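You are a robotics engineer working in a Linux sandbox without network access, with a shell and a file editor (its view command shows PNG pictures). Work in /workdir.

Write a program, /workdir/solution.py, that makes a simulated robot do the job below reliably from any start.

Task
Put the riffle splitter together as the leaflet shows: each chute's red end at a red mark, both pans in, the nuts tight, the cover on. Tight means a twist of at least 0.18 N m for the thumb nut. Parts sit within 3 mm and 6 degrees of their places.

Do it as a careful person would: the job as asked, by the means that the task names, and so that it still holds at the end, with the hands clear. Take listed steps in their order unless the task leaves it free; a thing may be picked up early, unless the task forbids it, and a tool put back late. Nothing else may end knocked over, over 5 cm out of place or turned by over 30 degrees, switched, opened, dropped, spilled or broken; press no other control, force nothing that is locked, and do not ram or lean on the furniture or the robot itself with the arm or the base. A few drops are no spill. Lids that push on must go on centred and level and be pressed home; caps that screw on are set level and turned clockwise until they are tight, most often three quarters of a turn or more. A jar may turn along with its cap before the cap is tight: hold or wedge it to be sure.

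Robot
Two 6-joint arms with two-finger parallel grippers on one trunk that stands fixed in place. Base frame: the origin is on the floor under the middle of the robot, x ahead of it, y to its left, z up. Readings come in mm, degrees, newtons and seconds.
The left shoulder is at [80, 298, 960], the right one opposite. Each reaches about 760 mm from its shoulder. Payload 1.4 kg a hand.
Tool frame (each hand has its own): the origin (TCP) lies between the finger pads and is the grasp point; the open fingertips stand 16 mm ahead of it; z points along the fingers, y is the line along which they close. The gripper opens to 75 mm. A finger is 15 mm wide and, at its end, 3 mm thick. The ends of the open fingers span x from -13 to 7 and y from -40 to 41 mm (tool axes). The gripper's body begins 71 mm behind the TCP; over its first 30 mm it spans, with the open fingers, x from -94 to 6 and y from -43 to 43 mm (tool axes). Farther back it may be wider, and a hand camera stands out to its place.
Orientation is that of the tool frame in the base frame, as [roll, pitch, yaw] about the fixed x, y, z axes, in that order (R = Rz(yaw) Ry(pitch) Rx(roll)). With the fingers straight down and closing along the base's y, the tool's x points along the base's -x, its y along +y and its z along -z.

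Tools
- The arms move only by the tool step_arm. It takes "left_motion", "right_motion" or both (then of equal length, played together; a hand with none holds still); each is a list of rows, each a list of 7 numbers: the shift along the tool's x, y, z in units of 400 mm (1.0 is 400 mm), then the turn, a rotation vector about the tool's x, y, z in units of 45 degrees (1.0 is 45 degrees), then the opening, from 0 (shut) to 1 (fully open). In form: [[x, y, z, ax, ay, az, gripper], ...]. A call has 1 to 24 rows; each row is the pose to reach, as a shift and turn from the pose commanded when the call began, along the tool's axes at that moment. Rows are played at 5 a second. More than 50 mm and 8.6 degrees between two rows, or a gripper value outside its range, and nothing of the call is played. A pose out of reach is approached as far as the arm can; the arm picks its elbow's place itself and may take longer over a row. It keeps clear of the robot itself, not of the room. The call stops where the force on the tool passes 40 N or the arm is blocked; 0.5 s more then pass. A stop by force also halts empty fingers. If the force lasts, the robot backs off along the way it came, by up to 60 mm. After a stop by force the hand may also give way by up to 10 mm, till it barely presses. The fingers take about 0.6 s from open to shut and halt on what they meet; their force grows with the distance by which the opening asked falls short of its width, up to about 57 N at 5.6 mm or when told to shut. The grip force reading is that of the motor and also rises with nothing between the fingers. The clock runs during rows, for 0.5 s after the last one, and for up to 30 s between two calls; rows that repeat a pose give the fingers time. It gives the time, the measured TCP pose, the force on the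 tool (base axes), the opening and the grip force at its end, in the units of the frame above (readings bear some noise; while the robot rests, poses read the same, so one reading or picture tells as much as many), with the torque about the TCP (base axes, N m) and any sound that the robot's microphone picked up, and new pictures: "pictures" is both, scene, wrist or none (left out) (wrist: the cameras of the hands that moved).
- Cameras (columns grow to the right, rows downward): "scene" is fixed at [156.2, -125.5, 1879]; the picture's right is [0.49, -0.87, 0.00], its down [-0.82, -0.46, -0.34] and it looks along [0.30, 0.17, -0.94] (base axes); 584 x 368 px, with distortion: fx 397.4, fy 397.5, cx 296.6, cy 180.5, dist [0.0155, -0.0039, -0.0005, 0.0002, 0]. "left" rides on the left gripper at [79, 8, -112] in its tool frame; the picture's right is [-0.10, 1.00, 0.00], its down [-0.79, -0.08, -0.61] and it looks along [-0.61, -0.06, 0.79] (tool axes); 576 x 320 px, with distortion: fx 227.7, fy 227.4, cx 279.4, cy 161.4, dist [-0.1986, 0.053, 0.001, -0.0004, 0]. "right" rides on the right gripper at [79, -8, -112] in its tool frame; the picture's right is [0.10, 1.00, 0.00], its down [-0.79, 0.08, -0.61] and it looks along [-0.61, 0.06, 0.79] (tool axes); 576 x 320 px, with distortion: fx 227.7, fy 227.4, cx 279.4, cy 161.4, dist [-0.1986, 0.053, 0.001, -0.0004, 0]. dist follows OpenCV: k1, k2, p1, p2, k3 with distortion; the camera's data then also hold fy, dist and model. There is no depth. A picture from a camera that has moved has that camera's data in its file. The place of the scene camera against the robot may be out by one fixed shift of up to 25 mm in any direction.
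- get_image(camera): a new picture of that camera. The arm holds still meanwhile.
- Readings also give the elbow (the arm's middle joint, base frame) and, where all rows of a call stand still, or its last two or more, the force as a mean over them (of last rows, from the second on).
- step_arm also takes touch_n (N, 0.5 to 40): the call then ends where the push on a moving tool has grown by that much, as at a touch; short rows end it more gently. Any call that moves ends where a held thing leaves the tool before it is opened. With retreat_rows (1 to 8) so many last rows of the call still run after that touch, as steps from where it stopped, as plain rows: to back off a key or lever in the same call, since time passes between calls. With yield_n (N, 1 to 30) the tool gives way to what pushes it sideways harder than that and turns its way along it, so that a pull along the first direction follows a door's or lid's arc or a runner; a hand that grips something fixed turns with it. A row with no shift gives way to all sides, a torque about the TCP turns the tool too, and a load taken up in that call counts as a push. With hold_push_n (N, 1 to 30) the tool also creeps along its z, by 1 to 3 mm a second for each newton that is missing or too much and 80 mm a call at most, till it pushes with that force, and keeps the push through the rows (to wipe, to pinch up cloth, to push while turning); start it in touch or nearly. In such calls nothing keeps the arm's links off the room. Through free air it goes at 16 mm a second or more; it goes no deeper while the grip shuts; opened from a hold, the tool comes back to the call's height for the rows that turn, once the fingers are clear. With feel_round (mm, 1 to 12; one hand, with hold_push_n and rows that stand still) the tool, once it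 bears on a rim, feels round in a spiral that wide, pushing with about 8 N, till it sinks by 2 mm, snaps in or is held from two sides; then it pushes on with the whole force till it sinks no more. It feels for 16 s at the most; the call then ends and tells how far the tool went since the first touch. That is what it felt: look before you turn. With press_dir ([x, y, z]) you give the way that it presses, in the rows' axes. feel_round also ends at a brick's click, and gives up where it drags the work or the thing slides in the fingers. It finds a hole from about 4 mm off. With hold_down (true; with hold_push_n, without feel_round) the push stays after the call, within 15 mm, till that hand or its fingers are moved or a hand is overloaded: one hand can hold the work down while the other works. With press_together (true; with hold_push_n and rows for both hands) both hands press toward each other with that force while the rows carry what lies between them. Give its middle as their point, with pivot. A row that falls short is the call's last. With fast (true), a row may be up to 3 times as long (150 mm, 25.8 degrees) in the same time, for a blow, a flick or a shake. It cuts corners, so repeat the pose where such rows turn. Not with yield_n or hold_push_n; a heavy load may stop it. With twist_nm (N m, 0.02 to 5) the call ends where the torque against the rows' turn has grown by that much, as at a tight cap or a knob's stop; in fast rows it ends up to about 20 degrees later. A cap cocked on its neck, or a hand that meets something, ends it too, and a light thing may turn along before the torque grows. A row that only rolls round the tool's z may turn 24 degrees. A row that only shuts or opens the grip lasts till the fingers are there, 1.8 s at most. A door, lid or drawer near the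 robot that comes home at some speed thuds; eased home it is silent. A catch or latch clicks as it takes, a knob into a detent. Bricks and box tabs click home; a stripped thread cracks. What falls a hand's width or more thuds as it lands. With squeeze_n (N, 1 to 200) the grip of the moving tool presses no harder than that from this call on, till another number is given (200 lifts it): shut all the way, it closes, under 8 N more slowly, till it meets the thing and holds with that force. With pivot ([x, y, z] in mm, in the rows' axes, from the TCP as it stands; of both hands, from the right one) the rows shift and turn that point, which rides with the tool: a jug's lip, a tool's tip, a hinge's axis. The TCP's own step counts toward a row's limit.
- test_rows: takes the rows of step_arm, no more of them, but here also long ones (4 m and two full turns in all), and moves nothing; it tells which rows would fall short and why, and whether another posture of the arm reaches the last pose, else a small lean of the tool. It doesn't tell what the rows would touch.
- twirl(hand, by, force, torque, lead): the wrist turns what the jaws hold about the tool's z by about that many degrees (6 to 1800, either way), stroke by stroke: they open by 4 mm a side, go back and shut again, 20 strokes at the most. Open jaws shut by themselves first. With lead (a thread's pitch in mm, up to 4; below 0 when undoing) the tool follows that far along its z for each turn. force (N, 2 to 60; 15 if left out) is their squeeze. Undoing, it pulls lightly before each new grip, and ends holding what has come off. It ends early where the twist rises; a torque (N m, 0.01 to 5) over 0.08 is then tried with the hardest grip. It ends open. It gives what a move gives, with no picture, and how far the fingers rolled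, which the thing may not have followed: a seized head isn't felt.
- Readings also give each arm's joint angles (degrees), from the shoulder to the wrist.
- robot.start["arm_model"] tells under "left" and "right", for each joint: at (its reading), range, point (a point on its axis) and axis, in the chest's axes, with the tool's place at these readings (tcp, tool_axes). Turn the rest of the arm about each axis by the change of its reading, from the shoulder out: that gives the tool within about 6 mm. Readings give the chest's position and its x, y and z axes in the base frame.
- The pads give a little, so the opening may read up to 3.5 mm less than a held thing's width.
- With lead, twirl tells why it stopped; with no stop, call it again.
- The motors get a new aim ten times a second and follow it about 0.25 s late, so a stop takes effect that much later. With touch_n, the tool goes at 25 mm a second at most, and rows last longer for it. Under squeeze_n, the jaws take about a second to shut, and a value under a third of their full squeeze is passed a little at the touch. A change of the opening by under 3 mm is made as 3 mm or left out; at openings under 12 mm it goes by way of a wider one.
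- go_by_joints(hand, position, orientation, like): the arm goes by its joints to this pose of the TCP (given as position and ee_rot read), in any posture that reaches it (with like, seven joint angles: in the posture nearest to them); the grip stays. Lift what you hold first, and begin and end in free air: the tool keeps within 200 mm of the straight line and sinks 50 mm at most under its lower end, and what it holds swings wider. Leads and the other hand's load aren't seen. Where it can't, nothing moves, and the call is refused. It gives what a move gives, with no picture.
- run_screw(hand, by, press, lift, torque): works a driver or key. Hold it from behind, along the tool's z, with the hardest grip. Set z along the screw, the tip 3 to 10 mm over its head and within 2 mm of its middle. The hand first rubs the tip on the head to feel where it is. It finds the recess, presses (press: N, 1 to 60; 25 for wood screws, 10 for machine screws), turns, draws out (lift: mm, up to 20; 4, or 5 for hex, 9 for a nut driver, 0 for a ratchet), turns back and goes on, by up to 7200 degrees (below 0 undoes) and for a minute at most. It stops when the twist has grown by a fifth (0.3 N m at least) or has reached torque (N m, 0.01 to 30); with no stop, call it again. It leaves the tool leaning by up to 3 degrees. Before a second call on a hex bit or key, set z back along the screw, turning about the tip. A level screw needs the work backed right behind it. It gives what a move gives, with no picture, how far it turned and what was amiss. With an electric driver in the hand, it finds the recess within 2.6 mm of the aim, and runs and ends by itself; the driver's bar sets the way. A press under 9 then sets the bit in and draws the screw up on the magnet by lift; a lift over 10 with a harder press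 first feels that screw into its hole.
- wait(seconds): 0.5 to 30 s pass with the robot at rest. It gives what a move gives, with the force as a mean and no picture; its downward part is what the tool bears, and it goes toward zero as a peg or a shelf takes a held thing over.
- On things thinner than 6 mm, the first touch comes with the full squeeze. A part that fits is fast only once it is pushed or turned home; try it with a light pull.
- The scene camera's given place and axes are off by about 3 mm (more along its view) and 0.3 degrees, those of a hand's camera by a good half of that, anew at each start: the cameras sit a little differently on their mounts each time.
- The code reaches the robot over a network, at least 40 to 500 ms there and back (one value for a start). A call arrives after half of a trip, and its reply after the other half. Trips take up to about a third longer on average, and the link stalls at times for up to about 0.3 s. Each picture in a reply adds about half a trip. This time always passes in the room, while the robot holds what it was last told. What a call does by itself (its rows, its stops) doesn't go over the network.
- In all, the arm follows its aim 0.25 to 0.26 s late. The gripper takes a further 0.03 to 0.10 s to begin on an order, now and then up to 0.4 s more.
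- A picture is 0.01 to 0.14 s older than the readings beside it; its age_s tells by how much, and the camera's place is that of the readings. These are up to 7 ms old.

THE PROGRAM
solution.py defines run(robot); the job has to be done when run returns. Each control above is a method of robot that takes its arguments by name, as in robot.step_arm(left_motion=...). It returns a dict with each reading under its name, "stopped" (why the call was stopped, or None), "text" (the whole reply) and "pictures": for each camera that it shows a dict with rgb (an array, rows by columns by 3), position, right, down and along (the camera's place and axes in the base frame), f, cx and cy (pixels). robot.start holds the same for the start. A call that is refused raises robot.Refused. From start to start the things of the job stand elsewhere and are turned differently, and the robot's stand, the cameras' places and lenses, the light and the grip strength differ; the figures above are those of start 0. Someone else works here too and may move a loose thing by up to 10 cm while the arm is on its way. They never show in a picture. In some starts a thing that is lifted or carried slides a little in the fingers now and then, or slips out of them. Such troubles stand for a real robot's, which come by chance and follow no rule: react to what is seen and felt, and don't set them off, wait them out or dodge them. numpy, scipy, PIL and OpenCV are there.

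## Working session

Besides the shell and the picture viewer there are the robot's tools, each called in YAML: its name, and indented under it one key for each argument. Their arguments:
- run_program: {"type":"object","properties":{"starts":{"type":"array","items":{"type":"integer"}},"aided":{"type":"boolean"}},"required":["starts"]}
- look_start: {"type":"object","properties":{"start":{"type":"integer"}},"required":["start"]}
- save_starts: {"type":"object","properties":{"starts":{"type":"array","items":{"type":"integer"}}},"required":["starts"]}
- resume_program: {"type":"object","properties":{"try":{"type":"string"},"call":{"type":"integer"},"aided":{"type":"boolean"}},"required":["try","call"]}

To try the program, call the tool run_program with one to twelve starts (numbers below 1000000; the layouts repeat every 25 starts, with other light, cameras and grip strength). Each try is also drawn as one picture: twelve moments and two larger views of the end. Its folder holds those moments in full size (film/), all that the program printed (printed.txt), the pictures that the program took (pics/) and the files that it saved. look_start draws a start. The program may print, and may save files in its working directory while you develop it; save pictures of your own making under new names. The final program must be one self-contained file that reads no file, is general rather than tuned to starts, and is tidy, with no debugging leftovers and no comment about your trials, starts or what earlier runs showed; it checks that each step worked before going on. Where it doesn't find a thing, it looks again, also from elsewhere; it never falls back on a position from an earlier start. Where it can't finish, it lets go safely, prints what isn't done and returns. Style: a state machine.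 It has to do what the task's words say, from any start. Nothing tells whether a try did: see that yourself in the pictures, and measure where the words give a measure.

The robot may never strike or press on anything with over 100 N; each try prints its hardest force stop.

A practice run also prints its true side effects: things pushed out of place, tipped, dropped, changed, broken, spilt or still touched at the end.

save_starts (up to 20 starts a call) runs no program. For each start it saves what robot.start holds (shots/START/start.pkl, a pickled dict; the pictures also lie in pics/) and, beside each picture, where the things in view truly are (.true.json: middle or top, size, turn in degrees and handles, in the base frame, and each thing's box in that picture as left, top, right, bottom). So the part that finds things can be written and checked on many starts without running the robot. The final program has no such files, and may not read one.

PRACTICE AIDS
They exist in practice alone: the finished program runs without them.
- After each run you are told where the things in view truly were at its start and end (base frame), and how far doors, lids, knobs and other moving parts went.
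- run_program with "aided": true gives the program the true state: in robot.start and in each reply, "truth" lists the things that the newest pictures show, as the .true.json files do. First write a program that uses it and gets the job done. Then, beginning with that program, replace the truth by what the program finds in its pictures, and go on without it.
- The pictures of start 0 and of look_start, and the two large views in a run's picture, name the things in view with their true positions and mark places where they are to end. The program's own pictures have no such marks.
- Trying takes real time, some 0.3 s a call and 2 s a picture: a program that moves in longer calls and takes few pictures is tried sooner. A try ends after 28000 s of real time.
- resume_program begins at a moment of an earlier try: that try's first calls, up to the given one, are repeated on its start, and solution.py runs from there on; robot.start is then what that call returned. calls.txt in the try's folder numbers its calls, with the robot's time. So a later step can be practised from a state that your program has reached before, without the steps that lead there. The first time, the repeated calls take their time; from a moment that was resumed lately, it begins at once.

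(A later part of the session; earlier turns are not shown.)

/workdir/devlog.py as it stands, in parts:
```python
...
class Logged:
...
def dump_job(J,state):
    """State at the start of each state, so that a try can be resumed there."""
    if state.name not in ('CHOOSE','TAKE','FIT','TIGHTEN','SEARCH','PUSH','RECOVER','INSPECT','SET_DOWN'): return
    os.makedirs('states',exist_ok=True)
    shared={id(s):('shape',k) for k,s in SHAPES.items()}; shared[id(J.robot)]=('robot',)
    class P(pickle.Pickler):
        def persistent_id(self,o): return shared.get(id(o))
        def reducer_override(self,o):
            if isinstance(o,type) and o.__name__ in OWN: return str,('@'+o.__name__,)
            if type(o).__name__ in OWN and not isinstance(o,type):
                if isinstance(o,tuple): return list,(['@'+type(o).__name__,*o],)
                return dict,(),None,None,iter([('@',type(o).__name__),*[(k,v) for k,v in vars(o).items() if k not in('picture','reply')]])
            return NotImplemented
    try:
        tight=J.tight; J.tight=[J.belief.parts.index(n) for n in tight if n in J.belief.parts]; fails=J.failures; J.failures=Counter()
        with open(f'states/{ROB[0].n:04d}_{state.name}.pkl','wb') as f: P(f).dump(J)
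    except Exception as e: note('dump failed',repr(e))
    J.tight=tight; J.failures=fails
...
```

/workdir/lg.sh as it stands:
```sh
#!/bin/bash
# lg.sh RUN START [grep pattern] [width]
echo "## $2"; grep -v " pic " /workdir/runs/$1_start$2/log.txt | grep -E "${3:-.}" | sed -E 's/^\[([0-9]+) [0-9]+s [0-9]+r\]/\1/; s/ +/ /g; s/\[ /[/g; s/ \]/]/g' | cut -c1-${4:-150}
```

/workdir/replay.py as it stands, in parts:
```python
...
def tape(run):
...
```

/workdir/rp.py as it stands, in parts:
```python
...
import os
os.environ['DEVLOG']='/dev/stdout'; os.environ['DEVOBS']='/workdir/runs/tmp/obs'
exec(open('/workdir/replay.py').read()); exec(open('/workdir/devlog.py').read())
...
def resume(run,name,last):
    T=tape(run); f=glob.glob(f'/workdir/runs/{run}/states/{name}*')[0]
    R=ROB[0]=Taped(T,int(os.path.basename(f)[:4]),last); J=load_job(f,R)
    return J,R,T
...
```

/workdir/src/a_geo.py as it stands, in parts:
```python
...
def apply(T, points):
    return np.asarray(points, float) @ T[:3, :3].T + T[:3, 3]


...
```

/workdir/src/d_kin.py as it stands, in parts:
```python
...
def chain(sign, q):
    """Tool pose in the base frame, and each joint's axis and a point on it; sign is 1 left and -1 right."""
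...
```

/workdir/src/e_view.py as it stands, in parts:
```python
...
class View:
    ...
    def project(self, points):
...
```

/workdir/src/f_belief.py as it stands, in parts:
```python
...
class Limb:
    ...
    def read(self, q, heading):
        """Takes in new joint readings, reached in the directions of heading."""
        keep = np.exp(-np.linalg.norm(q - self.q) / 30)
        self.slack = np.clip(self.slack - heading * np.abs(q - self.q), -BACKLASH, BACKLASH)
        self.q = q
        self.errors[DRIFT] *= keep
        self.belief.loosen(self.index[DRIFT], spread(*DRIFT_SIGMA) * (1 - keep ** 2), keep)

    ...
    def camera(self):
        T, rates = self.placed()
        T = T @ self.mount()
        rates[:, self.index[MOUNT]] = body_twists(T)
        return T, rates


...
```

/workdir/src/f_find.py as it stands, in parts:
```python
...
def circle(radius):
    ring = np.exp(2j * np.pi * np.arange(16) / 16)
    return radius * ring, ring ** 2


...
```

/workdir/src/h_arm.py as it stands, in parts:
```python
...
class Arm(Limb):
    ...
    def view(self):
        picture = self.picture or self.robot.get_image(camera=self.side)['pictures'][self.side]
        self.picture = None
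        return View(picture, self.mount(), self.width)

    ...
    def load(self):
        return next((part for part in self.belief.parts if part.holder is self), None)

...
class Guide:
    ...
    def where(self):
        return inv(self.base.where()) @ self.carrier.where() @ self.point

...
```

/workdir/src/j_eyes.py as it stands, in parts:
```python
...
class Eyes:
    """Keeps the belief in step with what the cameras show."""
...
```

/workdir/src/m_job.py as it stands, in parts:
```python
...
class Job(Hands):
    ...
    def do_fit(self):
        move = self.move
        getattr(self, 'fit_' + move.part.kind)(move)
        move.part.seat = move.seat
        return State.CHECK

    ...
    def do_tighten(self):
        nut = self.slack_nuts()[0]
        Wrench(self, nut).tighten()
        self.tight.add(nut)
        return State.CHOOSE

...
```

View /workdir/tmp/a.png

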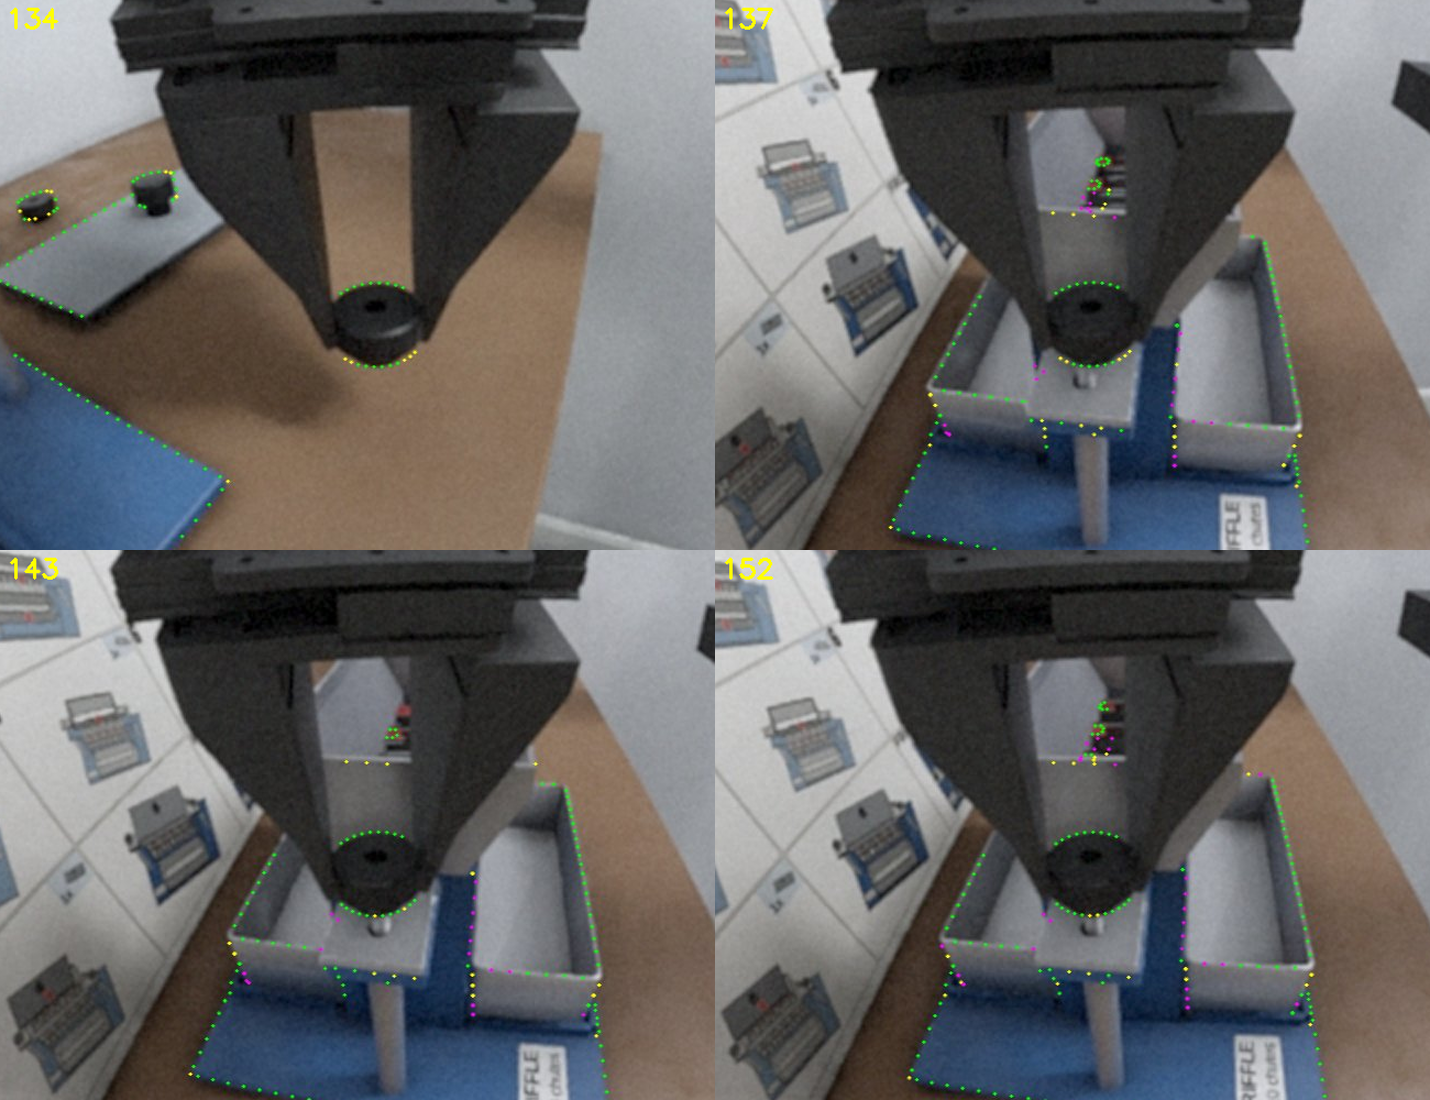

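```bash
cd /workdir && cat replay.py | head -40; for s in 3 12 19; do ./lg.sh 018 $s "on stud" 140; done; ./lg.sh 018 0 "on stud" | tail -22
cat > t34.py <<'E'
exec(open('/workdir/rp.py').read())
J,R,T=resume('018_start0','0342_FIT',373)
note=lambda *a:None
ims=[]
def snap(B,view,limb,found,tag=''):
    cam=limb.camera()[0]; sc=7
    im=cv2.resize((255*(view.rgb/255)**.75).clip(0,255).astype(np.uint8),None,fx=sc,fy=sc,interpolation=cv2.INTER_CUBIC)
    def poly(P,W,c):
        p=view.project(apply(inv(cam)@W,P)); 
        for q in p: cv2.circle(im,tuple(np.round(((q+.5)*sc-.5)*16).astype(int)),16,c,-1,cv2.LINE_AA,4)
    t=np.linspace(0,2*np.pi,30); ring=lambda r,y,z:np.c_[r*np.cos(t),y+r*np.sin(t),0*t+z]
    F=J.frame.where()
    for r,z in((3.3,117.1),(3.3,131),(5,100),(5,60),(5,8)): poly(ring(r,STUD_Y,z),F,(0,255,0))
    for z in (117.1,113.3,106.3):
        poly(np.linspace((-15.9,142.3,z),(15.9,142.3,z),20),F,(0,255,255))
    for k in(1,-1): poly(np.linspace((k*15.5,142,117.1),(k*15.5,100,117.1),20),F,(0,255,255))
    N=limb.load().where()
    for r,z in((13,16),(13,6),(3,16),(3,0)): poly(ring(r,0,z),N,(255,0,0))
    c=view.project(apply(inv(cam)@F,[(0,STUD_Y,110)]))[0]*sc
    x,y=c.astype(int); ims.append(im[max(y-300,0):y+300,x-230:x+230][::-1,::-1]); print(R.n,(inv(F)@N)[:3,3],J.arms[0].errors[MOUNT])
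try: J.do_fit()
except (End,Trouble): pass
cv2.imwrite('tmp/a.png',np.hstack([cv2.resize(ims[i],(460,600)) for i in (0,1,2,9)])[...,::-1])
E
python t34.py
```

```text
343 [ -1.68 125.96 159.19] [-0.21 -2.62  0.34 -0.51 -0.21  0.01]
344 [  5.36 125.32 142.78] [-0.22 -2.61  0.34 -0.5  -0.2   0.02]
350 [ -1.97 128.77 129.63] [-0.21 -2.6   0.34 -0.5  -0.2   0.01]
351 [ -1.79 128.16 129.51] [-0.21 -2.59  0.34 -0.5  -0.21  0.01]
352 [  1.36 127.09 132.95] [-0.2  -2.58  0.34 -0.49 -0.21  0.01]
354 [  1.07 128.49 129.18] [-0.2  -2.58  0.33 -0.49 -0.21  0.01]
355 [  1.33 128.03 129.09] [-0.2  -2.57  0.33 -0.49 -0.21  0.01]
356 [  1.58 127.14 140.22] [-0.19 -2.57  0.33 -0.49 -0.21  0.01]
359 [  0.6  128.06 128.54] [-0.19 -2.56  0.32 -0.48 -0.21  0.01]
360 [  1.04 127.87 128.21] [-0.19 -2.55  0.32 -0.48 -0.21  0.01]
361 [  3.09 126.9  140.92] [-0.19 -2.55  0.32 -0.48 -0.21  0.01]
363 [ -0.34 128.72 128.42] [-0.19 -2.54  0.3  -0.47 -0.22  0.01]
364 [  0.05 128.33 128.5 ] [-0.18 -2.53  0.3  -0.47 -0.22  0.01]
365 [  0.18 129.07 136.05] [-0.18 -2.53  0.3  -0.47 -0.22  0.01]
367 [ -0.09 128.9  127.95] [-0.18 -2.52  0.3  -0.47 -0.22  0.01]
368 [  0.52 128.52 128.2 ] [-0.17 -2.52  0.29 -0.46 -0.22  0.01]
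369 [  2.2  126.96 137.3 ] [-0.17 -2.51  0.29 -0.46 -0.22  0.01]
372 [  0.01 126.61 127.98] [-0.17 -2.51  0.29 -0.46 -0.22  0.01]
373 [  0.36 126.4  128.01] [-0.17 -2.51  0.28 -0.46 -0.22  0.01]
```

View /workdir/tmp/a.png

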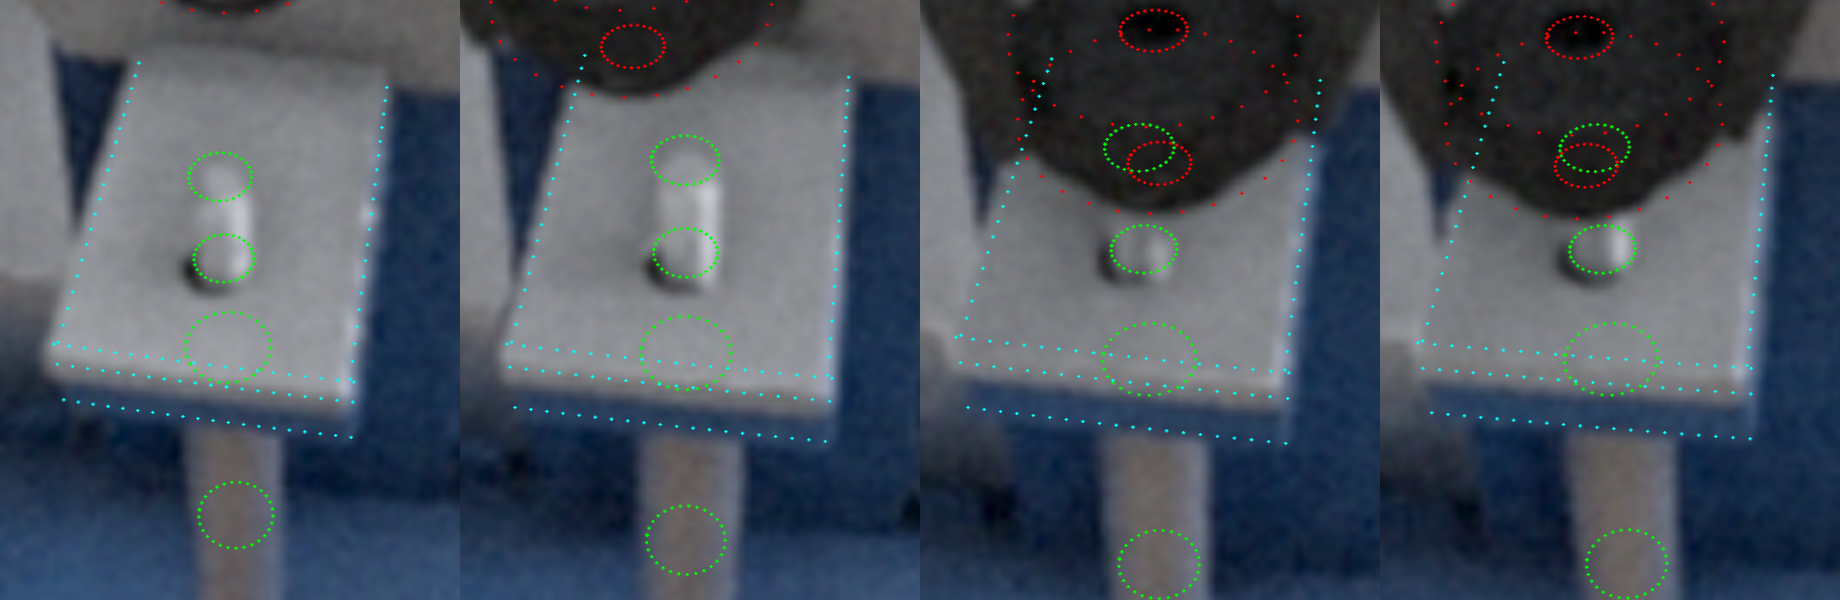

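```bash
cd /workdir && sed -i "s#os.environ\['DEVLOG'\]='/dev/stdout'#os.environ['DEVLOG']='/dev/null'#" rp.py && echo 'import sys; LOG=sys.stdout' >> rp.py; ./lg.sh 018 0 "." 120 | awk '$1>=503 && $1<=800' | grep -vE "==|doubt|try" | awk 'NR<14 || NR>28' | head -90
```

```text
503 held [-0.2 0.1 -2.3 -2.5 -2.5 -0.] 24 0.71
504 held [0.1 -0.1 -2.5 -3.4 -3.4 0.] 24 0.71
505 held [0.5 -0.5 -2.6 -3.8 -3.8 0.] 17 0.82
510 held [0.5 -0.6 -2.5 -4. -3.8 -0.] 12 0.83
510 on stud [-0.7 1. 0.3 -0.4 -1.2 6.4]
512 seat left nut [0. -0. -0.7 0.1 0. -0.] 20 0.95
512 strokes left 32 -10 -70
517 twist 18 122.6 0.09 24.6 [-0.4 1. -1.6 0.8 -0.1 0.8]
522 twist 18 122.4 0.13 24.6 [-1.6 0.4 -0.8 0.5 -0.6 0.8]
526 twist 18 122.2 0.11 24.6 [-0.8 0.6 -1.7 0.7 -0.3 0.7]
531 twist 18 122.7 0.12 24.6 [-1.4 0.6 -2.3 0.8 -0.4 1.]
535 twist 18 122.6 0.08 24.7 [-0.5 0.6 -0.8 0.6 -0.2 0.9]
539 twist 18 122.4 0.1 24.6 [-0.8 0.6 -0.3 0.5 -0.4 1.1]
607 twist 18 121.1 0.07 24.7 [-0.9 0.6 -0.8 0.5 -0.3 1.]
611 twist 18 120.9 0.11 24.7 [-2.2 0.8 -1.7 0.6 -0.6 1.]
615 twist 18 120.7 0.08 24.7 [-1.5 0.7 -1.7 0.8 -0.4 1.]
619 twist 18 120.7 0.12 24.7 [-0.6 0.7 -1.9 0.6 -0.6 1.1]
624 twist 18 120.5 0.1 24.7 [-1.5 0.5 -0.9 0.6 -0.4 0.8]
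628 twist 18 120.3 0.09 24.7 [-1.1 0.4 -1.8 0.5 -0.4 0.7]
632 twist 18 120.1 0.12 24.7 [-1. 0.8 -1.3 0.6 -0.6 1.1]
637 twist 18 119.9 0.12 24.7 [-1. 0.5 -1.2 0.4 -0.5 0.7]
641 twist 18 119.7 0.08 24.7 [-1.6 0.7 -0.9 0.7 -0.3 0.9]
645 twist 18 119.6 0.11 24.7 [-1.4 0.6 -1.7 0.6 -0.7 1.]
649 twist 18 119.4 0.14 24.7 [-1.9 0.7 -1.6 0.5 -0.6 0.9]
653 twist 18 119.2 0.13 24.7 [-1.1 0.6 -1.9 0.8 -0.4 0.9]
657 twist 18 119.2 0.1 24.7 [-0.9 0.8 -1.5 0.5 -0.7 1.1]
661 twist 18 119.0 0.12 24.6 [-1.1 0.8 -0.4 0.6 -0.4 0.9]
665 twist 18 118.8 0.14 24.6 [-1.4 0.6 -1. 0.5 -0.6 1.2]
670 twist 18 118.6 0.3 24.8 [2.4 0.4 -2.8 0.7 0.2 1.]
674 twist 0 118.5 0.06 37.8 [-1.5 0.5 -1.5 -0.3 0.2 -0.]
677 twist 45 118.5 0.58 24.2 [-1. 0.3 -1.6 0.8 -0.3 2.5]
680 MOVE nut [515. 160. 123.] left to right nut cost 8.4 lean 46 along 0.0
684 take [1.3 -0.9 1.9 -0.3 -0.3 0.] width 23.9 25 0.4
685 STOPPED stopped in row 5 (left hand): the held thing left the tool; the commanded pose is now the 
685 KEY stopped in row 5 (left hand) the held thing left the tool; the commanded pose is now the measured one
685 TROUBLE the left arm stopped: stopped in row 5 (left hand): the held thing left the tool; the commanded pose is now 
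686 found nut [574. 282. 0.] 0 0
686 missing []
686 MOVE nut [574. 282. 0.] left to right nut cost 3.6 lean 46 along 0.0
690 take [0.7 -0.1 0.7 0.6 0.5 0.1] width 0.0 33 0.45
691 TROUBLE the fingers missed the nut
692 MOVE nut [572. 283. -0.] left to right nut cost 4.2 lean 46 along 0.0
693 GONE
693 TROUBLE the nut is not where it was
708 found nut [581. 297. 0.] 0 0
708 missing []
708 MOVE nut [581. 297. 0.] left to [379. 128.] cost 4.4 lean 20 along 0.0
713 take [0. 0.1 -0.2 0.2 -0.8 0.1] width 24.4 36 0.72
714 held [1. 0. 0.3 0.1 -3. 0.] 20 0.85
715 held [1.3 0.1 0.6 0.2 -4.9 0.1] 20 0.8
717 down [1. 1.4 0.2 0.6 0.4 0.2]
719 MOVE nut [380. 128. -0.] right to right nut cost 1.6 lean 20 along 0.0
726 take [0.8 -0.1 1.6 0.1 -1.3 0.] width 24.3 38 0.76
727 held [0.7 1.1 -1.3 2.1 -1.3 -0.] 21 0.86
728 held [0.9 1.4 -1.1 2.9 -1.8 -0.1] 20 0.85
729 held [0.9 1.4 -1.4 2.3 -1.5 -0.1] 20 0.8
735 held [1.1 1.6 -1.6 2.4 -1.7 -0.1] 20 0.85
735 on stud [-0.3 0.6 -6.7 1.9 -1.9 -4.5]
736 held [1.2 1.7 -1.7 2.7 -1.9 -0.1] 20 0.8
736 on stud [-0.7 0.2 -6.5 1.5 -1.5 -6.8]
737 held [1.3 1.9 -1.8 2.9 -2. -0.2] 20 0.75
740 held [1.4 2. -1.9 2.9 -2.1 -0.2] 20 0.85
740 on stud [-1.6 1.3 -6.4 1.7 -1.2 -3.9]
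741 held [1.4 2. -1.9 2.9 -2.1 -0.2] 20 0.85
741 on stud [-1.8 0.8 -6.4 1.6 -1. -5.2]
742 held [1.4 2. -1.8 2.6 -2. -0.3] 20 0.85
745 held [1.5 2.1 -2. 2.9 -2.1 -0.3] 20 0.85
745 on stud [-1.8 -0.2 -6.2 1.5 -1.5 -2.4]
746 held [1.6 2.2 -2.1 3. -2.2 -0.3] 20 0.85
746 on stud [-2.1 -0.5 -6.2 1.3 -1.3 -3.6]
747 held [1.6 2.3 -2.1 3.1 -2.3 -0.3] 20 0.85
750 held [1.6 2.3 -2.1 3.1 -2.2 -0.3] 20 0.85
750 on stud [1.2 0.8 -6.1 1.6 -2.1 -3.]
751 held [1.6 2.3 -2.2 3.2 -2.2 -0.3] 21 0.86
751 on stud [0.7 0.8 -6. 1.6 -2.3 -1.7]
752 held [1.7 2.4 -2.2 3.2 -2.1 -0.3] 21 0.76
755 held [1.7 2.5 -2.3 3.3 -2.2 -0.3] 21 0.86
755 on stud [-0.7 0.3 -5.8 1.6 -1.7 -5.3]
756 held [1.7 2.5 -2.3 3.4 -2.2 -0.4] 21 0.86
756 on stud [-0.8 -0.2 -5.7 1.5 -2.2 -2.5]
757 held [1.7 2.5 -2.3 3.3 -2.1 -0.4] 21 0.86
763 held [1.7 2.5 -2.2 3.5 -2.2 -0.4] 21 0.81
763 on stud [-0.3 2.3 -1.8 2.5 -2.5 -5.9]
765 seat right nut [0. -0. -0.3 -0. -0. 0.] 30 0.43
765 strokes right 25 110 0
772 twist 18 122.6 0.02 24.2 [1.1 0.1 3.6 0.5 0.4 0.4]
777 TROUBLE the fingers missed the nut
779 strokes right 25 110 0
786 TROUBLE the fingers missed the nut
787 strokes right 25 110 0
```

```bash
cd /workdir && for s in 3 12 19; do ./lg.sh 018 $s "on stud|strokes|twist (0|45|60)|cover \[|seat cover" 140; ./lg.sh 018 $s "twist 18" | wc -l; done
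```

```text
## 3
11 found cover [558. -367. -0.] 1 0
401 on stud [-0.5 1.6 0.1 -0.4 -0.9 1.]
403 strokes left 40 -10 -90
527 twist 0 117.6 0.09 38.1 [-0.8 0.7 -1.9 0.2 0.3 -0.2]
531 twist 45 117.6 0.63 24.3 [0.1 1.4 -0.7 1.2 -0.7 2.5]
548 on stud [-2.4 -0.9 -6.1 -0.5 0.2 -0.6]
549 on stud [-0.9 -0.4 -0.3 -0.5 -0.6 0.2]
551 strokes right 25 110 0
642 twist 0 117.6 0.1 37.9 [0.8 1.1 -0.7 0.1 0.1 0.5]
645 twist 45 117.6 0.37 24.1 [-0.2 0.9 0. 0.9 0.2 2.2]
654 twist 0 117.3 0.06 38.1 [-1.4 0.9 -2.4 -0. -0.2 -0.1]
658 twist 60 117.3 0.59 24.8 [0.1 0.7 0.3 0.8 0. 2.9]
661 MOVE cover [557. -367. -0.] right to cover cost 0.4 lean 28 along 0.0
672 cover [-4. -0.7 -6.5 -0.4 2. 0.3]
675 cover [0.3 1.2 -4.5 1.7 -0.1 0.3]
678 cover [-3.4 -1.3 -7.4 -0.7 1.5 -0.2]
680 cover [0.7 0.2 -7.9 0.1 -0.9 0.1]
683 cover [-5.9 -3.1 -8.1 -0.9 1. -0.4]
689 cover [0.5 1.3 -6.8 0.6 0.6 0.1]
691 seat cover [-0.4 -1.2 4.3 -1.6 0.1 0.] 46 0.93
691 MOVE cover [514. -70. 156.] right to cover cost 1.4 lean 28 along 0.0
700 cover [-1.2 0.6 -7.6 -0.3 0.3 0.3]
707 cover [0.7 -2. -1.2 0.1 -0.1 -0.2]
709 seat cover [-0.3 1.5 0.8 0.3 0.1 -0.3] 51 0.96
50
## 12
10 found cover [536. -510. -0.] -5 0
481 on stud [-1.7 0.6 -0.1 0.1 -0.5 9.]
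483 strokes left 47 -20 -120
593 twist 0 118.1 0.08 37.4 [-0.5 1. -1.5 0.1 0.1 0.1]
597 twist 45 118.1 0.59 24.7 [-2.6 1.1 -0.5 1.1 -0.5 2.1]
614 on stud [-0.7 0.2 0.3 0.4 -0.8 1.5]
616 strokes right 32 90 10
728 twist 0 117.6 0.12 38.1 [-0.9 -0.5 -1. -0. -0.2 0.2]
731 twist 45 117.6 0.11 24.2 [2.8 0.4 -0.5 0.2 0.8 1.]
740 twist 0 117.4 0.06 38.0 [-1.8 -0.1 0.4 -0.2 0.3 -0.]
743 twist 45 117.4 0.1 24.8 [1.8 0.3 0.3 0.2 0.7 0.9]
752 twist 0 117.2 0.09 37.6 [-0.5 0.3 -1.6 0.2 0.1 -0.]
755 twist 45 117.2 0.52 24.8 [2.7 0.7 -0. 0.8 1.1 2.5]
758 MOVE cover [536. -508. -0.] right to cover cost 0.4 lean 28 along 0.0
769 cover [-1.3 0.2 -2.7 0.3 0.7 0.6]
771 seat cover [1. -0.2 1.6 0.1 0.1 -0.3] 48 0.92
51
## 19
10 found cover [559. -256. 0.] 3 0
695 on stud [-1.6 0.3 -0.3 -0.2 -0.6 1.2]
697 strokes left 10 90 -10
796 twist 0 117.6 0.02 38.2 [0.8 -1.4 -3.4 0.4 0.1 0.2]
802 twist 45 117.6 0.09 24.5 [-0.5 -1. -3.7 0.3 -0.3 0.7]
813 twist 0 117.4 0.08 37.8 [0.4 -1.4 -2.4 0.2 0.2 0.6]
816 twist 45 117.4 0.07 24.5 [-0.3 -1.6 0.2 0.3 -0.4 0.9]
825 twist 0 117.3 0.04 37.8 [-0.1 -2.3 -2.7 0.1 -0.3 0.2]
828 twist 45 117.3 0.49 24.5 [-0.6 -0.4 -1.4 0.4 -0.5 2.5]
847 on stud [-1.9 -0.4 -1.4 0.2 0.5 0.6]
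849 strokes right 32 110 10
937 twist 0 118.4 0.11 37.4 [0. 0.8 -3. 0.2 -0. 0.4]
941 twist 45 118.4 0.22 24.1 [2.6 1. 0.9 0.8 0.5 1.4]
957 twist 0 118.3 0.04 38.2 [0.8 0.8 -2.6 0. 0.4 -0.1]
962 twist 45 118.3 0.39 24.8 [-0. 1. -0.4 1.1 0.2 1.8]
965 MOVE cover [556. -254. -0.] right to cover cost 0.5 lean 28 along 0.0
982 cover [1.1 1. -8. -0.1 -0.7 0.3]
989 cover [-2.8 1.3 -8.8 -0. 0.4 0.1]
996 cover [-3.8 -3. -7.9 -0. -0.5 -0.1]
1003 cover [-0.8 0.8 -2.4 -0.1 -0.1 0.3]
1005 seat cover [-0.5 0.1 0.4 0.2 0. -0.1] 59 0.97
44
```

```bash
cd /workdir && grep -E "^\[(76[0-9]|77[0-9]|78[0-7]) " runs/018_start0/log.txt | sed -E 's/ch:[0-9]+\/[0-9.]+ ?//g' | cut -c1-130; cat > t35.py <<'E'
exec(open('/workdir/rp.py').read())
T=tape('018_start0')
for n in range(764,787): print(n,T[n]['right_position'],T[n]['right_ee_rot'],T[n]['right_width'],T[n]['right_contact_force'])
E
python t35.py
```

```text
[763 1972s 2794r] pic 257 look_at_load fr:58/0.76 co:21/1.00 pa:28/0.54 pa:39/0.74 ho:16/0.94 nu:21/0.81
[763 1972s 2794r]   held [ 1.7  2.5 -2.2  3.5 -2.2 -0.4] 21 0.81
[763 1972s 2794r]   on stud [-0.3  2.3 -1.8  2.5 -2.5 -5.9]
[765 1976s 2799r] == CHECK
[765 1976s 2799r] pic 258 do_check fr:68/0.82 co:15/1.00 pa:24/0.62 pa:41/0.68 ho:28/0.89 nu:30/0.43
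[765 1976s 2799r]   seat right nut [ 0.  -0.  -0.3 -0.  -0.   0. ] 30 0.43
[765 1976s 2799r] == CHOOSE
[765 1976s 2799r] == TIGHTEN
[765 1976s 2800r] strokes right 25 110 0
[766 1980s 2805r] pic 259 height fr:60/0.72 pa:66/0.58 pa:24/0.58 ho:53/0.87 nu:30/0.53
[772 1995s 2831r]   twist 18 122.6 0.02 24.2 [1.1 0.1 3.6 0.5 0.4 0.4]
[777 2007s 2844r] TROUBLE the fingers missed the nut
[777 2007s 2844r] == RECOVER
[779 2010s 2847r] == CHOOSE
[779 2010s 2847r] == TIGHTEN
[779 2010s 2848r] strokes right 25 110 0
[780 2012s 2851r] pic 260 height fr:62/0.73 pa:66/0.55 pa:24/0.79 ho:51/0.84 nu:32/0.53
[786 2024s 2864r] TROUBLE the fingers missed the nut
[786 2024s 2864r] == RECOVER
[787 2026s 2866r] == CHOOSE
[787 2026s 2866r] == TIGHTEN
[787 2026s 2866r] strokes right 25 110 0
764 [506.3, -91.3, 889.9] [179.6, 13.1, -100.9] 40.3 [-9.1, -4.3, -1.5]
765 [504.0, -93.1, 930.8] [-179.6, 13.6, -100.8] 40.3 [-10.5, -4.5, -2.9]
766 [508.1, -91.5, 906.7] [-179.3, 23.9, -72.7] 37.3 [-10.6, -5.1, -2.6]
767 [506.9, -91.3, 899.1] [179.6, 24.0, -72.5] 37.3 [-0.4, -0.5, 1.5]
768 [506.0, -90.5, 878.0] [178.8, 24.2, -72.4] 37.3 [2.9, 1.5, 1.8]
769 [505.3, -91.1, 879.9] [179.5, 24.1, -72.2] 37.3 [11.0, 3.7, 0.3]
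770 [506.6, -90.9, 887.5] [-179.2, 24.1, -71.6] 37.3 [12.3, 3.2, 2.0]
771 [506.9, -92.0, 885.9] [-179.2, 23.8, -71.6] 24.3 [5.2, 2.0, -0.2]
772 [502.1, -86.9, 891.8] [179.5, 27.5, 177.4] 24.2 [-7.9, -4.2, -1.0]
773 [502.4, -87.3, 892.4] [179.4, 27.6, 177.1] 38.2 [-0.7, -1.3, -0.6]
774 [506.6, -92.8, 891.0] [-178.6, 23.7, -72.1] 38.2 [-12.1, -3.7, -1.6]
775 [509.5, -93.9, 888.2] [-178.7, 23.7, -71.9] 38.2 [-10.9, -2.2, -2.2]
776 [509.4, -94.5, 885.6] [-179.1, 23.8, -72.4] 38.2 [-8.4, -2.1, -0.6]
777 [509.1, -95.2, 885.9] [-179.3, 23.9, -72.8] 15.1 [2.0, 1.5, 3.1]
778 [508.8, -95.2, 885.7] [-179.4, 23.9, -72.8] 29.1 [-7.2, -2.3, -0.9]
779 [508.2, -95.7, 923.2] [-178.7, 23.9, -72.6] 29.1 [-11.3, -3.7, -2.2]
780 [507.9, -94.0, 905.0] [-179.2, 23.7, -72.3] 38.1 [10.5, 3.3, 0.9]
781 [509.0, -93.1, 904.1] [-178.6, 23.7, -71.7] 38.1 [7.9, 2.7, 2.1]
782 [509.8, -91.5, 901.1] [-178.4, 23.7, -71.3] 38.1 [9.3, 3.0, 2.7]
783 [505.9, -91.1, 880.5] [-179.7, 23.7, -71.5] 38.1 [8.9, 1.2, 0.3]
784 [507.1, -91.4, 881.2] [-179.5, 23.5, -71.8] 38.1 [-0.8, -0.6, -3.1]
785 [511.2, -90.0, 891.9] [-177.6, 23.5, -71.4] 38.1 [9.2, 1.2, 0.8]
786 [510.6, -90.3, 893.8] [-177.7, 23.6, -71.4] 0.0 [6.1, 1.8, 1.2]
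```

```bash
cd /workdir && ls runs/018_start0 | head -20; sed -n 768,770p runs/018_start0/calls.txt | cut -c1-400; cat replay.py | head -30; cat > t36.py <<'E'
exec(open('/workdir/rp.py').read())
J,R,T=resume('018_start0','0765_TIGHTEN',777)
f0=Arm.follow
def follow(self,path,free=True,**o):
    q0=self.q.copy(); m=self.friction.mean.copy(); f0(self,path,free,**o); print(R.n,'want',path[-1]-q0,'got',self.q-q0,'lag',self.command-self.q,'sag',m[:,0],'play',m[:,1])
Arm.follow=follow
np.set_printoptions(precision=1)
snap=lambda *a:None
try: J.do_tighten()
except (End,Trouble): pass
print(J.arms[1].q)
E
python t36.py | sed 's/  */ /g'
```

```text
calls.txt
film
film.png
log.txt
obs
pics
printed.txt
solution.py
state.pkl
states
tape.pkl
768 1984.8 s step_arm
769 1986.4 s step_arm
770 1988.1 s step_arm
# offline: walks through a run's tape; yields (call number, reply with pictures loaded)
exec(open('/workdir/dev.py').read())
from PIL import Image
def note(*a): print(*[np.round(x,2) if isinstance(x,(np.ndarray,float)) else x for x in a])
def snap(*a): pass
def tape(run):
    d=glob.glob(f'/workdir/runs/{run}')[0]; f=open(d+'/tape.pkl','rb'); out=[]
    files=sorted(glob.glob(d+'/pics/*.png'),key=lambda p:int(os.path.basename(p).split('_')[0]))
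    by=defaultdict(list)
    for p in files: by[os.path.basename(p)[:-4].split('_')[1]].append(p)
    while True:
        try: out.append(pickle.load(f))
        except EOFError: break
    for rep in out:
        for c,p in (rep.get('pictures') or {}).items():
            path=by[c].pop(0) if by[c] else None
            p['path']=path
    return out
def loaded(rep):
    for c,p in (rep.get('pictures') or {}).items():
        if p.get('rgb') is None: p['rgb']=np.array(Image.open(p['path']).convert('RGB'))
    return rep
class Fake:
    def __init__(s,T): s.start=loaded(T[0]); s.Refused=RuntimeError
def head(arm,rep):
    q=joints_for(arm.sign,read_pose(rep,arm.side)); d=q-arm.q
    arm.heading=np.where(np.abs(d)>.1,np.sign(d),arm.heading); arm.take(loaded(rep))
[765 0s 0r] strokes right 25 110 0
766 want [ -3.5 -0.6 6.3 -0.2 -13.2 -32.5] got [ -3.6 0.1 5.7 -0.1 -13.1 -31.8] lag [ 0.1 1.4 -0.5 0.2 -0.6 -0.2] sag [-0.1 0.5 0.2 -0.5 -0.1 -0.1] play [-0.1 0. 0.2 -0. -0.2 -0. ]
767 want [ 0. 1.1 0. 0.3 -0.4 -0.7] got [ 0. 1.3 -0.8 0.7 -0.2 -0.7] lag [ 0.1 1.2 0.3 -0.2 -0.7 -0.6] sag [-0.1 0.1 0.2 -0.5 -0.1 -0.1] play [-0.1 -0.3 0.2 -0. -0.2 -0. ]
768 want [ 0. 0. 3.1 -2.4 -0.2 -0.4] got [ 0. 0.3 4.3 -3.7 -0.3 -0.4] lag [ 0.1 0.9 0.3 -0.1 -0.6 -0.6] sag [-0.1 0.1 0.9 -0.7 -0.2 -0.1] play [-0.1 -0.4 -0.4 -0.2 -0.1 -0. ]
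769 want [ 0. -1.8 1.7 -1. 0.3 0. ] got [ 0. -1.5 2.4 -1.5 0.1 0.1] lag [ 0.1 -1.5 0.2 -0.2 0.4 -0.7] sag [-0.1 -0.1 0.3 -0.2 -0.2 -0.1] play [-0.1 -0.5 -0.4 -0.3 -0.2 -0.1]
770 want [ 0. -0.8 0. 0. 0.4 -0.1] got [-0. -1.3 0.7 -0.6 0.1 -0.1] lag [ 0.1 -0.9 -0.5 0.4 0.7 -0.7] sag [-0.1 -0.2 0.1 0. -0.1 -0.1] play [-0.1 -0.4 -0.4 -0.3 -0.1 -0. ]
772 want [ 6. -16.3 30.3 -35.3 36.8 113.6] got [ 6. -17.1 30.4 -35.4 36.8 113.3] lag [ 0.2 1.6 -1.1 1. 0.7 0.8] sag [-0.1 -0.1 -0.4 0.4 0. -0.1] play [-0.1 -0.6 -0.4 -0.3 0. -0. ]
[772 0s 1r] twist 18 122.6 0.02 24.2 [1.1 0.1 3.6 0.5 0.4 0.4]
774 want [ -6. 16.5 -29.1 34.1 -36.6 -113. ] got [ -5.9 15.9 -29.2 34.6 -36.7 -112.7] lag [-0.4 1.5 -0.9 0.4 -0.6 -1. ] sag [-0.1 -0.1 -0.4 0.4 0. -0.1] play [-0.1 -0.6 -0.4 -0.3 0. -0. ]
775 want [-0.3 1. -0.5 0. -0.1 -0.5] got [-0.3 1.1 -1.5 0.6 -0. -0.5] lag [-0.5 1.1 -0. -0.2 -0.7 -0.8] sag [-0.1 0.1 -0.4 0.2 0. -0.2] play [-0.1 -0.4 -0.4 -0.3 0. 0.1]
776 want [-0. 0.3 0. 0. 0. 0.3] got [-0.1 0.3 0. -0.1 -0.1 0.3] lag [-0.4 1.2 -0.1 -0.1 -0.6 0.5] sag [-0.2 0. 0. -0.2 -0. -0.2] play [-0. -0.5 -0.4 -0.3 0. 0.1]
[ 21.4 54. 46.4 76.9 66.2 -85.1]
```

```bash
cd /workdir && cat > t37.py <<'E'
exec(open('/workdir/rp.py').read())
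np.set_printoptions(precision=2)
T=tape('018_start0')
def tau(r,side):
    q=qof(r,side); P,ax,pts=chain(SIGN[side],q)
    F=np.array(r[side+'_contact_force']); M=np.array(r[side+'_moment'])
    return q,np.array([a@(np.cross((P[:3,3]-p)/1000,F)+M) for a,p in zip(ax,pts)])
last=None
for n in list(range(764,787)):
    q,t=tau(T[n],'right')
    if last is not None: print(n,(q-last).round(1),t.round(2))
    last=q
print(T[770]['text'][:1500])
E
python t37.py | sed 's/  */ /g'
```

```text
765 [-0.1 0.2 -9.8 8.7 0.1 0. ] [ 0.12 1.69 2.79 2.82 -0.05 0.46]
766 [ -3.6 0.1 5.7 -0.1 -13.1 -31.8] [-0.15 1.79 3. 2.81 0.26 0.55]
767 [ 0. 1.3 -0.8 0.7 -0.2 -0.7] [-0.16 -0.62 -0.21 0.19 0.12 0.06]
768 [ 0. 0.3 4.3 -3.7 -0.3 -0.4] [ 0.02 -1.06 -1.13 -0.73 -0.01 -0.08]
769 [ 0. -1.5 2.4 -1.5 0.1 0.1] [-0.7 -1.03 -2.71 -2.79 0.07 -0.45]
770 [-0. -1.3 0.7 -0.6 0.1 -0.1] [-1.17 -1.8 -3.33 -3.03 0.21 -0.51]
771 [-0. -0. 0.4 -0.3 0.3 -0. ] [-0.22 -0.27 -1.18 -1.31 -0.02 -0.2 ]
772 [ 6. -17.1 30.4 -35.4 36.8 113.3] [-0.15 1.06 2.79 2.14 0.01 -0.19]
773 [-0.1 -0.1 0. -0. 0.1 0.2] [-0.42 0.34 0.5 0.3 0.17 -0.08]
774 [ -5.9 15.9 -29.2 34.6 -36.7 -112.7] [ 0.81 1.65 3.33 3.11 -0.08 0.6 ]
775 [-0.3 1.1 -1.5 0.6 -0. -0.5] [ 1.26 1.78 3.02 2.64 -0.24 0.47]
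776 [-0.1 0.3 0. -0.1 -0.1 0.3] [ 0.85 0.88 2.08 2.05 -0.12 0.29]
777 [-0.1 -0. -0. 0.1 -0.1 0.2] [ 0.28 -1.63 -1.34 -0.59 -0.13 -0.12]
778 [ 0. 0.1 -0.1 0.1 -0. -0. ] [ 0.47 0.95 1.93 1.81 -0.01 0.29]
779 [ -0. 0.8 -10.1 8.6 0. 0.1] [ 0.65 1.39 2.71 2.83 -0.03 0.49]
780 [ 0.3 -0.3 4.7 -3.8 0.2 -0.3] [-0.73 -0.99 -2.47 -2.64 0.1 -0.42]
781 [ 0.1 -0.4 0.9 -0.9 0. -0.3] [-0.43 -1.42 -2.26 -2.01 -0.01 -0.34]
782 [ 0.1 0.2 0.3 -0.6 0. -0.2] [-0.6 -1.79 -2.7 -2.33 0.07 -0.4 ]
783 [ 0.2 0. 4.6 -3.4 -0.1 -0.1] [-1.31 -0.78 -2.05 -2.07 0.48 -0.38]
784 [-0. -0. -0.1 -0.2 0.2 0.4] [-0.08 1.5 0.99 0.22 0.08 0.01]
785 [ 0. -1.1 -0.3 -0.5 0.1 0.4] [-1.35 -0.96 -2.21 -2.17 0.36 -0.43]
786 [-0. -0. -0.3 0.5 -0.1 -0.1] [-0.46 -0.96 -1.71 -1.53 0.04 -0.28]
clock: 1988.1
left_position: [254.2, 429.0, 1011.9]
left_ee_rot: [176.6, 1.2, 176.3]
left_contact_force: [0.9, 0.7, 0.4]
left_moment: [0.06, 0.04, 0.02]
left_width: 44.5
left_gripper_force: 0.0
left_joint angles: [-26.5, -2.7, 0.0, 99.8, 80.2, 92.3, -30.1]
left_elbow: [67.2, 303.1, 1224.0]
right_position: [506.6, -90.9, 887.5]
right_ee_rot: [-179.2, 24.1, -71.6]
right_contact_force: [12.3, 3.2, 2.0]
right_moment: [0.0, 0.06, -0.03]
right_width: 37.3
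right_gripper_force: 0.0
right_joint angles: [21.9, 54.0, 0.0, 46.1, 77.4, 66.0, -85.8]
right_elbow: [276.9, -213.0, 1114.9]
right joints allow a turn about the tool's z of: [30.0, -30.0]
chest position: [0.0, -0.0, 960.1]
chest axes: [[1.0, 0.0, 0.0], [0.0, 1.0, 0.0], [0.0, 0.0, 1.0]]
```

```bash
cd /workdir && cat > t38.py <<'E'
exec(open('/workdir/rp.py').read())
note=snap=lambda *a:None
run=sys.argv[1]; out=[]
f0=Arm.follow
def follow(self,path,free=True,**o):
    q0,c0=self.q.copy(),self.command.copy(); f0(self,path,free,**o)
    out.append(dict(n=ROB[0].n,side=self.side,q0=q0,c0=c0,want=path[-1],q=self.q.copy(),c=self.command.copy(),head=self.heading.copy(),free=free,rows=len(path),load=self.load() and self.load().kind,name=sys._getframe(1).f_code.co_name))
Arm.follow=follow
names=sorted(os.listdir(f'runs/{run}/states'))
Eyes.review=lambda *a,**k:None
for a,b in zip(names,names[1:]):
    st=a[5:-4]
    if st not in ('TIGHTEN','FIT','SET_DOWN'): continue
    nxt=min([int(x[:4]) for x in names if int(x[:4])>int(a[:4])] or [0])
    J,R,T=resume(run,a,nxt)
    for arm in J.arms: arm.reply=T[R.n]
    J.do_check=lambda:None
    try: getattr(J,'do_'+st.lower())()
    except (End,Trouble): pass
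    except Exception as e: print(a,repr(e))
pickle.dump(out,open(f'tmp/moves_{run}.pkl','wb')); print(run,len(out))
E
time (echo 018_start3 018_start12 | xargs -P2 -n1 timeout 550 python t38.py)
```

```text
018_start3 363
018_start12 436
real	1m23.181s
user	2m37.645s
sys	0m1.120s
```

```bash
cd /workdir && (echo 018_start0 018_start19 | xargs -P2 -n1 timeout 550 python t38.py); cat > t39.py <<'E'
exec(open('/workdir/rp.py').read())
M=[dict(m,run=r) for r in (0,3,12,19) for m in pickle.load(open(f'tmp/moves_018_start{r}.pkl','rb'))]
M=[m for m in M if m['free'] and np.abs(m['want']-m['q']).max()<5]
print(len(M))
for lo,hi in ((27,45),(45,60),(60,80),(80,130)):
    S=[m for m in M if lo<m['q'][2]<hi and np.abs(m['want']-m['q0']).max()<8]
    e=np.array([m['q']-m['want'] for m in S]); asked=np.array([np.abs(m['want']-m['q0'])>.03 for m in S])
    cart=np.array([gap(chain(SIGN[m['side']],m['want'])[0],chain(SIGN[m['side']],m['q'])[0]) for m in S])
    print(lo,hi,len(S),'asked rms',np.sqrt((e**2*asked).sum(0)/asked.sum(0)),'unasked',np.sqrt((e**2*~asked).sum(0)/(~asked).sum(0)),'cart',np.sqrt((cart**2).mean(0)))
    print('   corr',np.corrcoef(e[:,1:4].T)[[0,0,1],[1,2,2]])
    for j in (1,2,3):
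        mv=[m for m in S if abs(m['q'][j]-m['q0'][j])>.3]
        print('   j',j,[ (s,np.round(np.mean(l),2),np.round(np.std(l),2),len(l)) for s in (1,-1) for l in [[m['c'][j]-m['q'][j] for m in mv if (m['q'][j]-m['q0'][j])*s>0]]].__repr__().replace('np.float64',''))
E
python t39.py
```

```text
018_start0 396
018_start19 595
1149
27 45 27 asked rms [0.14 0.39 0.77 0.5  0.19 0.15] unasked [0.04 0.35 0.71 0.58 0.02 0.14] cart [1.9  1.27 4.72 0.35 0.63 0.16]
   corr [ 0.06  0.2  -0.67]
   j 1 [(1, (1.09), (0.33), 11), (-1, (-1.29), (0.36), 5)]
   j 2 [(1, (0.39), (0.55), 18), (-1, (0.36), (0.47), 4)]
   j 3 [(1, (0.06), (0.59), 4), (-1, (-0.49), (0.47), 20)]
45 60 121 asked rms [0.1  0.41 0.59 0.62 0.3  0.18] unasked [0.06 0.14 0.38 0.33 0.19 0.14] cart [1.97 1.47 3.58 0.51 0.54 0.18]
   corr [-0.29  0.46 -0.42]
   j 1 [(1, (1.63), (1.21), 38), (-1, (-1.44), (1.21), 33)]
   j 2 [(1, (-0.51), (3.04), 22), (-1, (-2.56), (4.87), 52)]
   j 3 [(1, (2.08), (3.49), 45), (-1, (-0.79), (0.89), 29)]
60 80 484 asked rms [0.2  0.49 0.81 0.78 0.59 0.28] unasked [0.07 0.26 0.4  0.46 0.22 0.16] cart [3.25 2.32 4.73 0.63 0.92 0.28]
   corr [-0.23  0.51 -0.17]
   j 1 [(1, (1.45), (1.22), 122), (-1, (-1.9), (1.08), 128)]
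   j 2 [(1, (0.1), (2.54), 139), (-1, (-2.0), (4.05), 100)]
   j 3 [(1, (1.78), (3.18), 93), (-1, (-0.4), (3.02), 206)]
80 130 156 asked rms [0.12 0.54 0.67 0.46 0.32 0.23] unasked [0.1  0.15 0.32 0.31 0.21 0.19] cart [2.46 1.43 3.16 0.42 0.5  0.24]
   corr [-0.56  0.28 -0.31]
   j 1 [(1, (0.65), (0.69), 50), (-1, (-1.97), (0.87), 35)]
   j 2 [(1, (-0.3), (1.97), 42), (-1, (-1.93), (2.22), 46)]
   j 3 [(1, (1.71), (2.5), 43), (-1, (-0.58), (2.49), 68)]
```

```bash
cd /workdir && cat > t39b.py <<'E'
exec(open('/workdir/rp.py').read())
np.set_printoptions(precision=1)
for r in (3,12):
  M=pickle.load(open(f'tmp/moves_018_start{r}.pkl','rb'))
  for m in [m for m in M if m['name']=='travel'][::2]: print(r,m['n'],m['side'][0],m['load'],'lag',m['c']-m['q'],'err',m['q']-m['want'])
E
python t39b.py | sed 's/  */ /g'
```

```text
3 24 l pan lag [-0.3 0.8 -1.6 -1.3 0.9 -0.3] err [ 0. 0.2 0.5 0.1 -1.5 -0.5]
3 56 r pan lag [ 0.1 -1.2 -0.1 -1.4 -0.7 -0.3] err [ 0.1 -1.4 0. 0.2 0.4 0.2]
3 104 l pan lag [-0.2 0.1 -1.1 -2.7 -0.5 0.4] err [ 0. 0.9 -0.7 0.9 0.5 -0.8]
3 146 l chute lag [ 0. 0.8 -0.8 0.4 0.8 0.3] err [ 0.2 0.8 -0.7 0.5 0.2 -0. ]
3 176 r chute lag [-0.2 0.1 0.7 -1.5 0.6 -0.6] err [-0. 0.8 -0. 1. 0.4 0.1]
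3 205 l chute lag [ 0.2 0.9 0.5 -0.7 -0.5 -0.6] err [-0.1 0.1 0. 0. 0.1 0.1]
3 240 l chute lag [-0. 1.4 -2. 0.9 0.8 0.3] err [ 0.2 0.1 0.8 -0.2 -0.4 0.5]
3 273 r chute lag [ 0.1 -1.9 0.8 -1.9 -0.3 -0.8] err [-0.3 0. 0.2 0.6 -0.3 0. ]
3 304 l chute lag [ 0.4 -1.8 0.6 -0.5 -0.3 -0.5] err [-0.1 0.3 0.2 0.2 0.1 0.2]
3 333 r hopper lag [-0.1 0.4 -1.7 -0.8 -0.9 1.2] err [ 0.1 0.1 0.3 1.2 0.9 -0.3]
3 383 r nut lag [ 0.1 0.7 0.9 -1.5 0.7 0.7] err [ 0. -0.2 -0.7 1.3 -0.1 -0.1]
3 404 l None lag [ 0.3 0.6 0.9 -1.6 0.5 0.5] err [ 0. 0.5 -0.5 1. 0.1 0. ]
3 552 r None lag [ 0.2 1.7 -1.6 1.1 -0.8 0. ] err [ 0.1 -0.4 0.3 0.1 0.1 0.6]
3 697 r cover lag [-0.5 -2.5 0.6 -1.9 -0.7 0.5] err [ 0.3 0.9 -0.6 1.1 0.5 0.2]
12 28 l pan lag [ 0.2 0.4 -0.3 -1.8 0.4 0.2] err [ 0.1 0.6 0.6 0.8 -0.7 0.3]
12 68 r pan lag [-0.3 -2.1 0.6 -1.8 -0.1 0.1] err [ 0.2 -0.2 -0.5 1. 0.5 -0.1]
12 104 l chute lag [ 0.1 1.1 -1.8 0.6 1.4 0.3] err [ 0.1 0.1 0.8 -0.2 -0.7 0.3]
12 152 l chute lag [-0.1 0.5 -0.7 -1.9 0.1 -0.6] err [-0.1 1. -0.7 0.6 -0.5 0.3]
12 208 l chute lag [ 0.1 0.9 1. -1.7 1.2 0.4] err [ 0. -0.2 -0.3 0.1 0.1 -0.1]
12 266 l chute lag [ 0.1 0.6 -0.3 -0.6 1.4 0.2] err [ 0.1 0.7 -0.8 0.7 -0.5 0. ]
12 304 l chute lag [ 0.3 -1.5 0.5 -0.5 0.3 -0.8] err [-0.1 -0. -0.4 0.2 1. -0.3]
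12 333 l chute lag [-0.4 0.8 -1.5 -0.4 -0.6 -0.7] err [ 0. 0.4 0.9 -0.4 -0.2 0.2]
12 364 r hopper lag [-0.1 0.4 -1.8 -1.4 -1.1 1.2] err [ 0.4 0.5 0.3 1.4 0.4 -0.4]
12 415 l hopper lag [-0.4 -3.4 0.7 -3.1 -1.9 1.1] err [ 0.2 1. -0.4 0.5 0.1 -1.1]
12 476 r nut lag [-0.1 1.1 -1.5 -0.9 -0.5 -0.8] err [-0.2 0.2 1.3 0. 0. 0.1]
12 486 l None lag [ 0.1 1.1 -1.1 -1.1 0.6 0.6] err [ 0.2 -0.4 0.6 -0.4 -0.2 -0.3]
12 617 r None lag [ 0. 0.4 -0.2 -1.3 -0.9 -0.3] err [ 0.1 0.8 -1. 0. -0.3 1. ]
```

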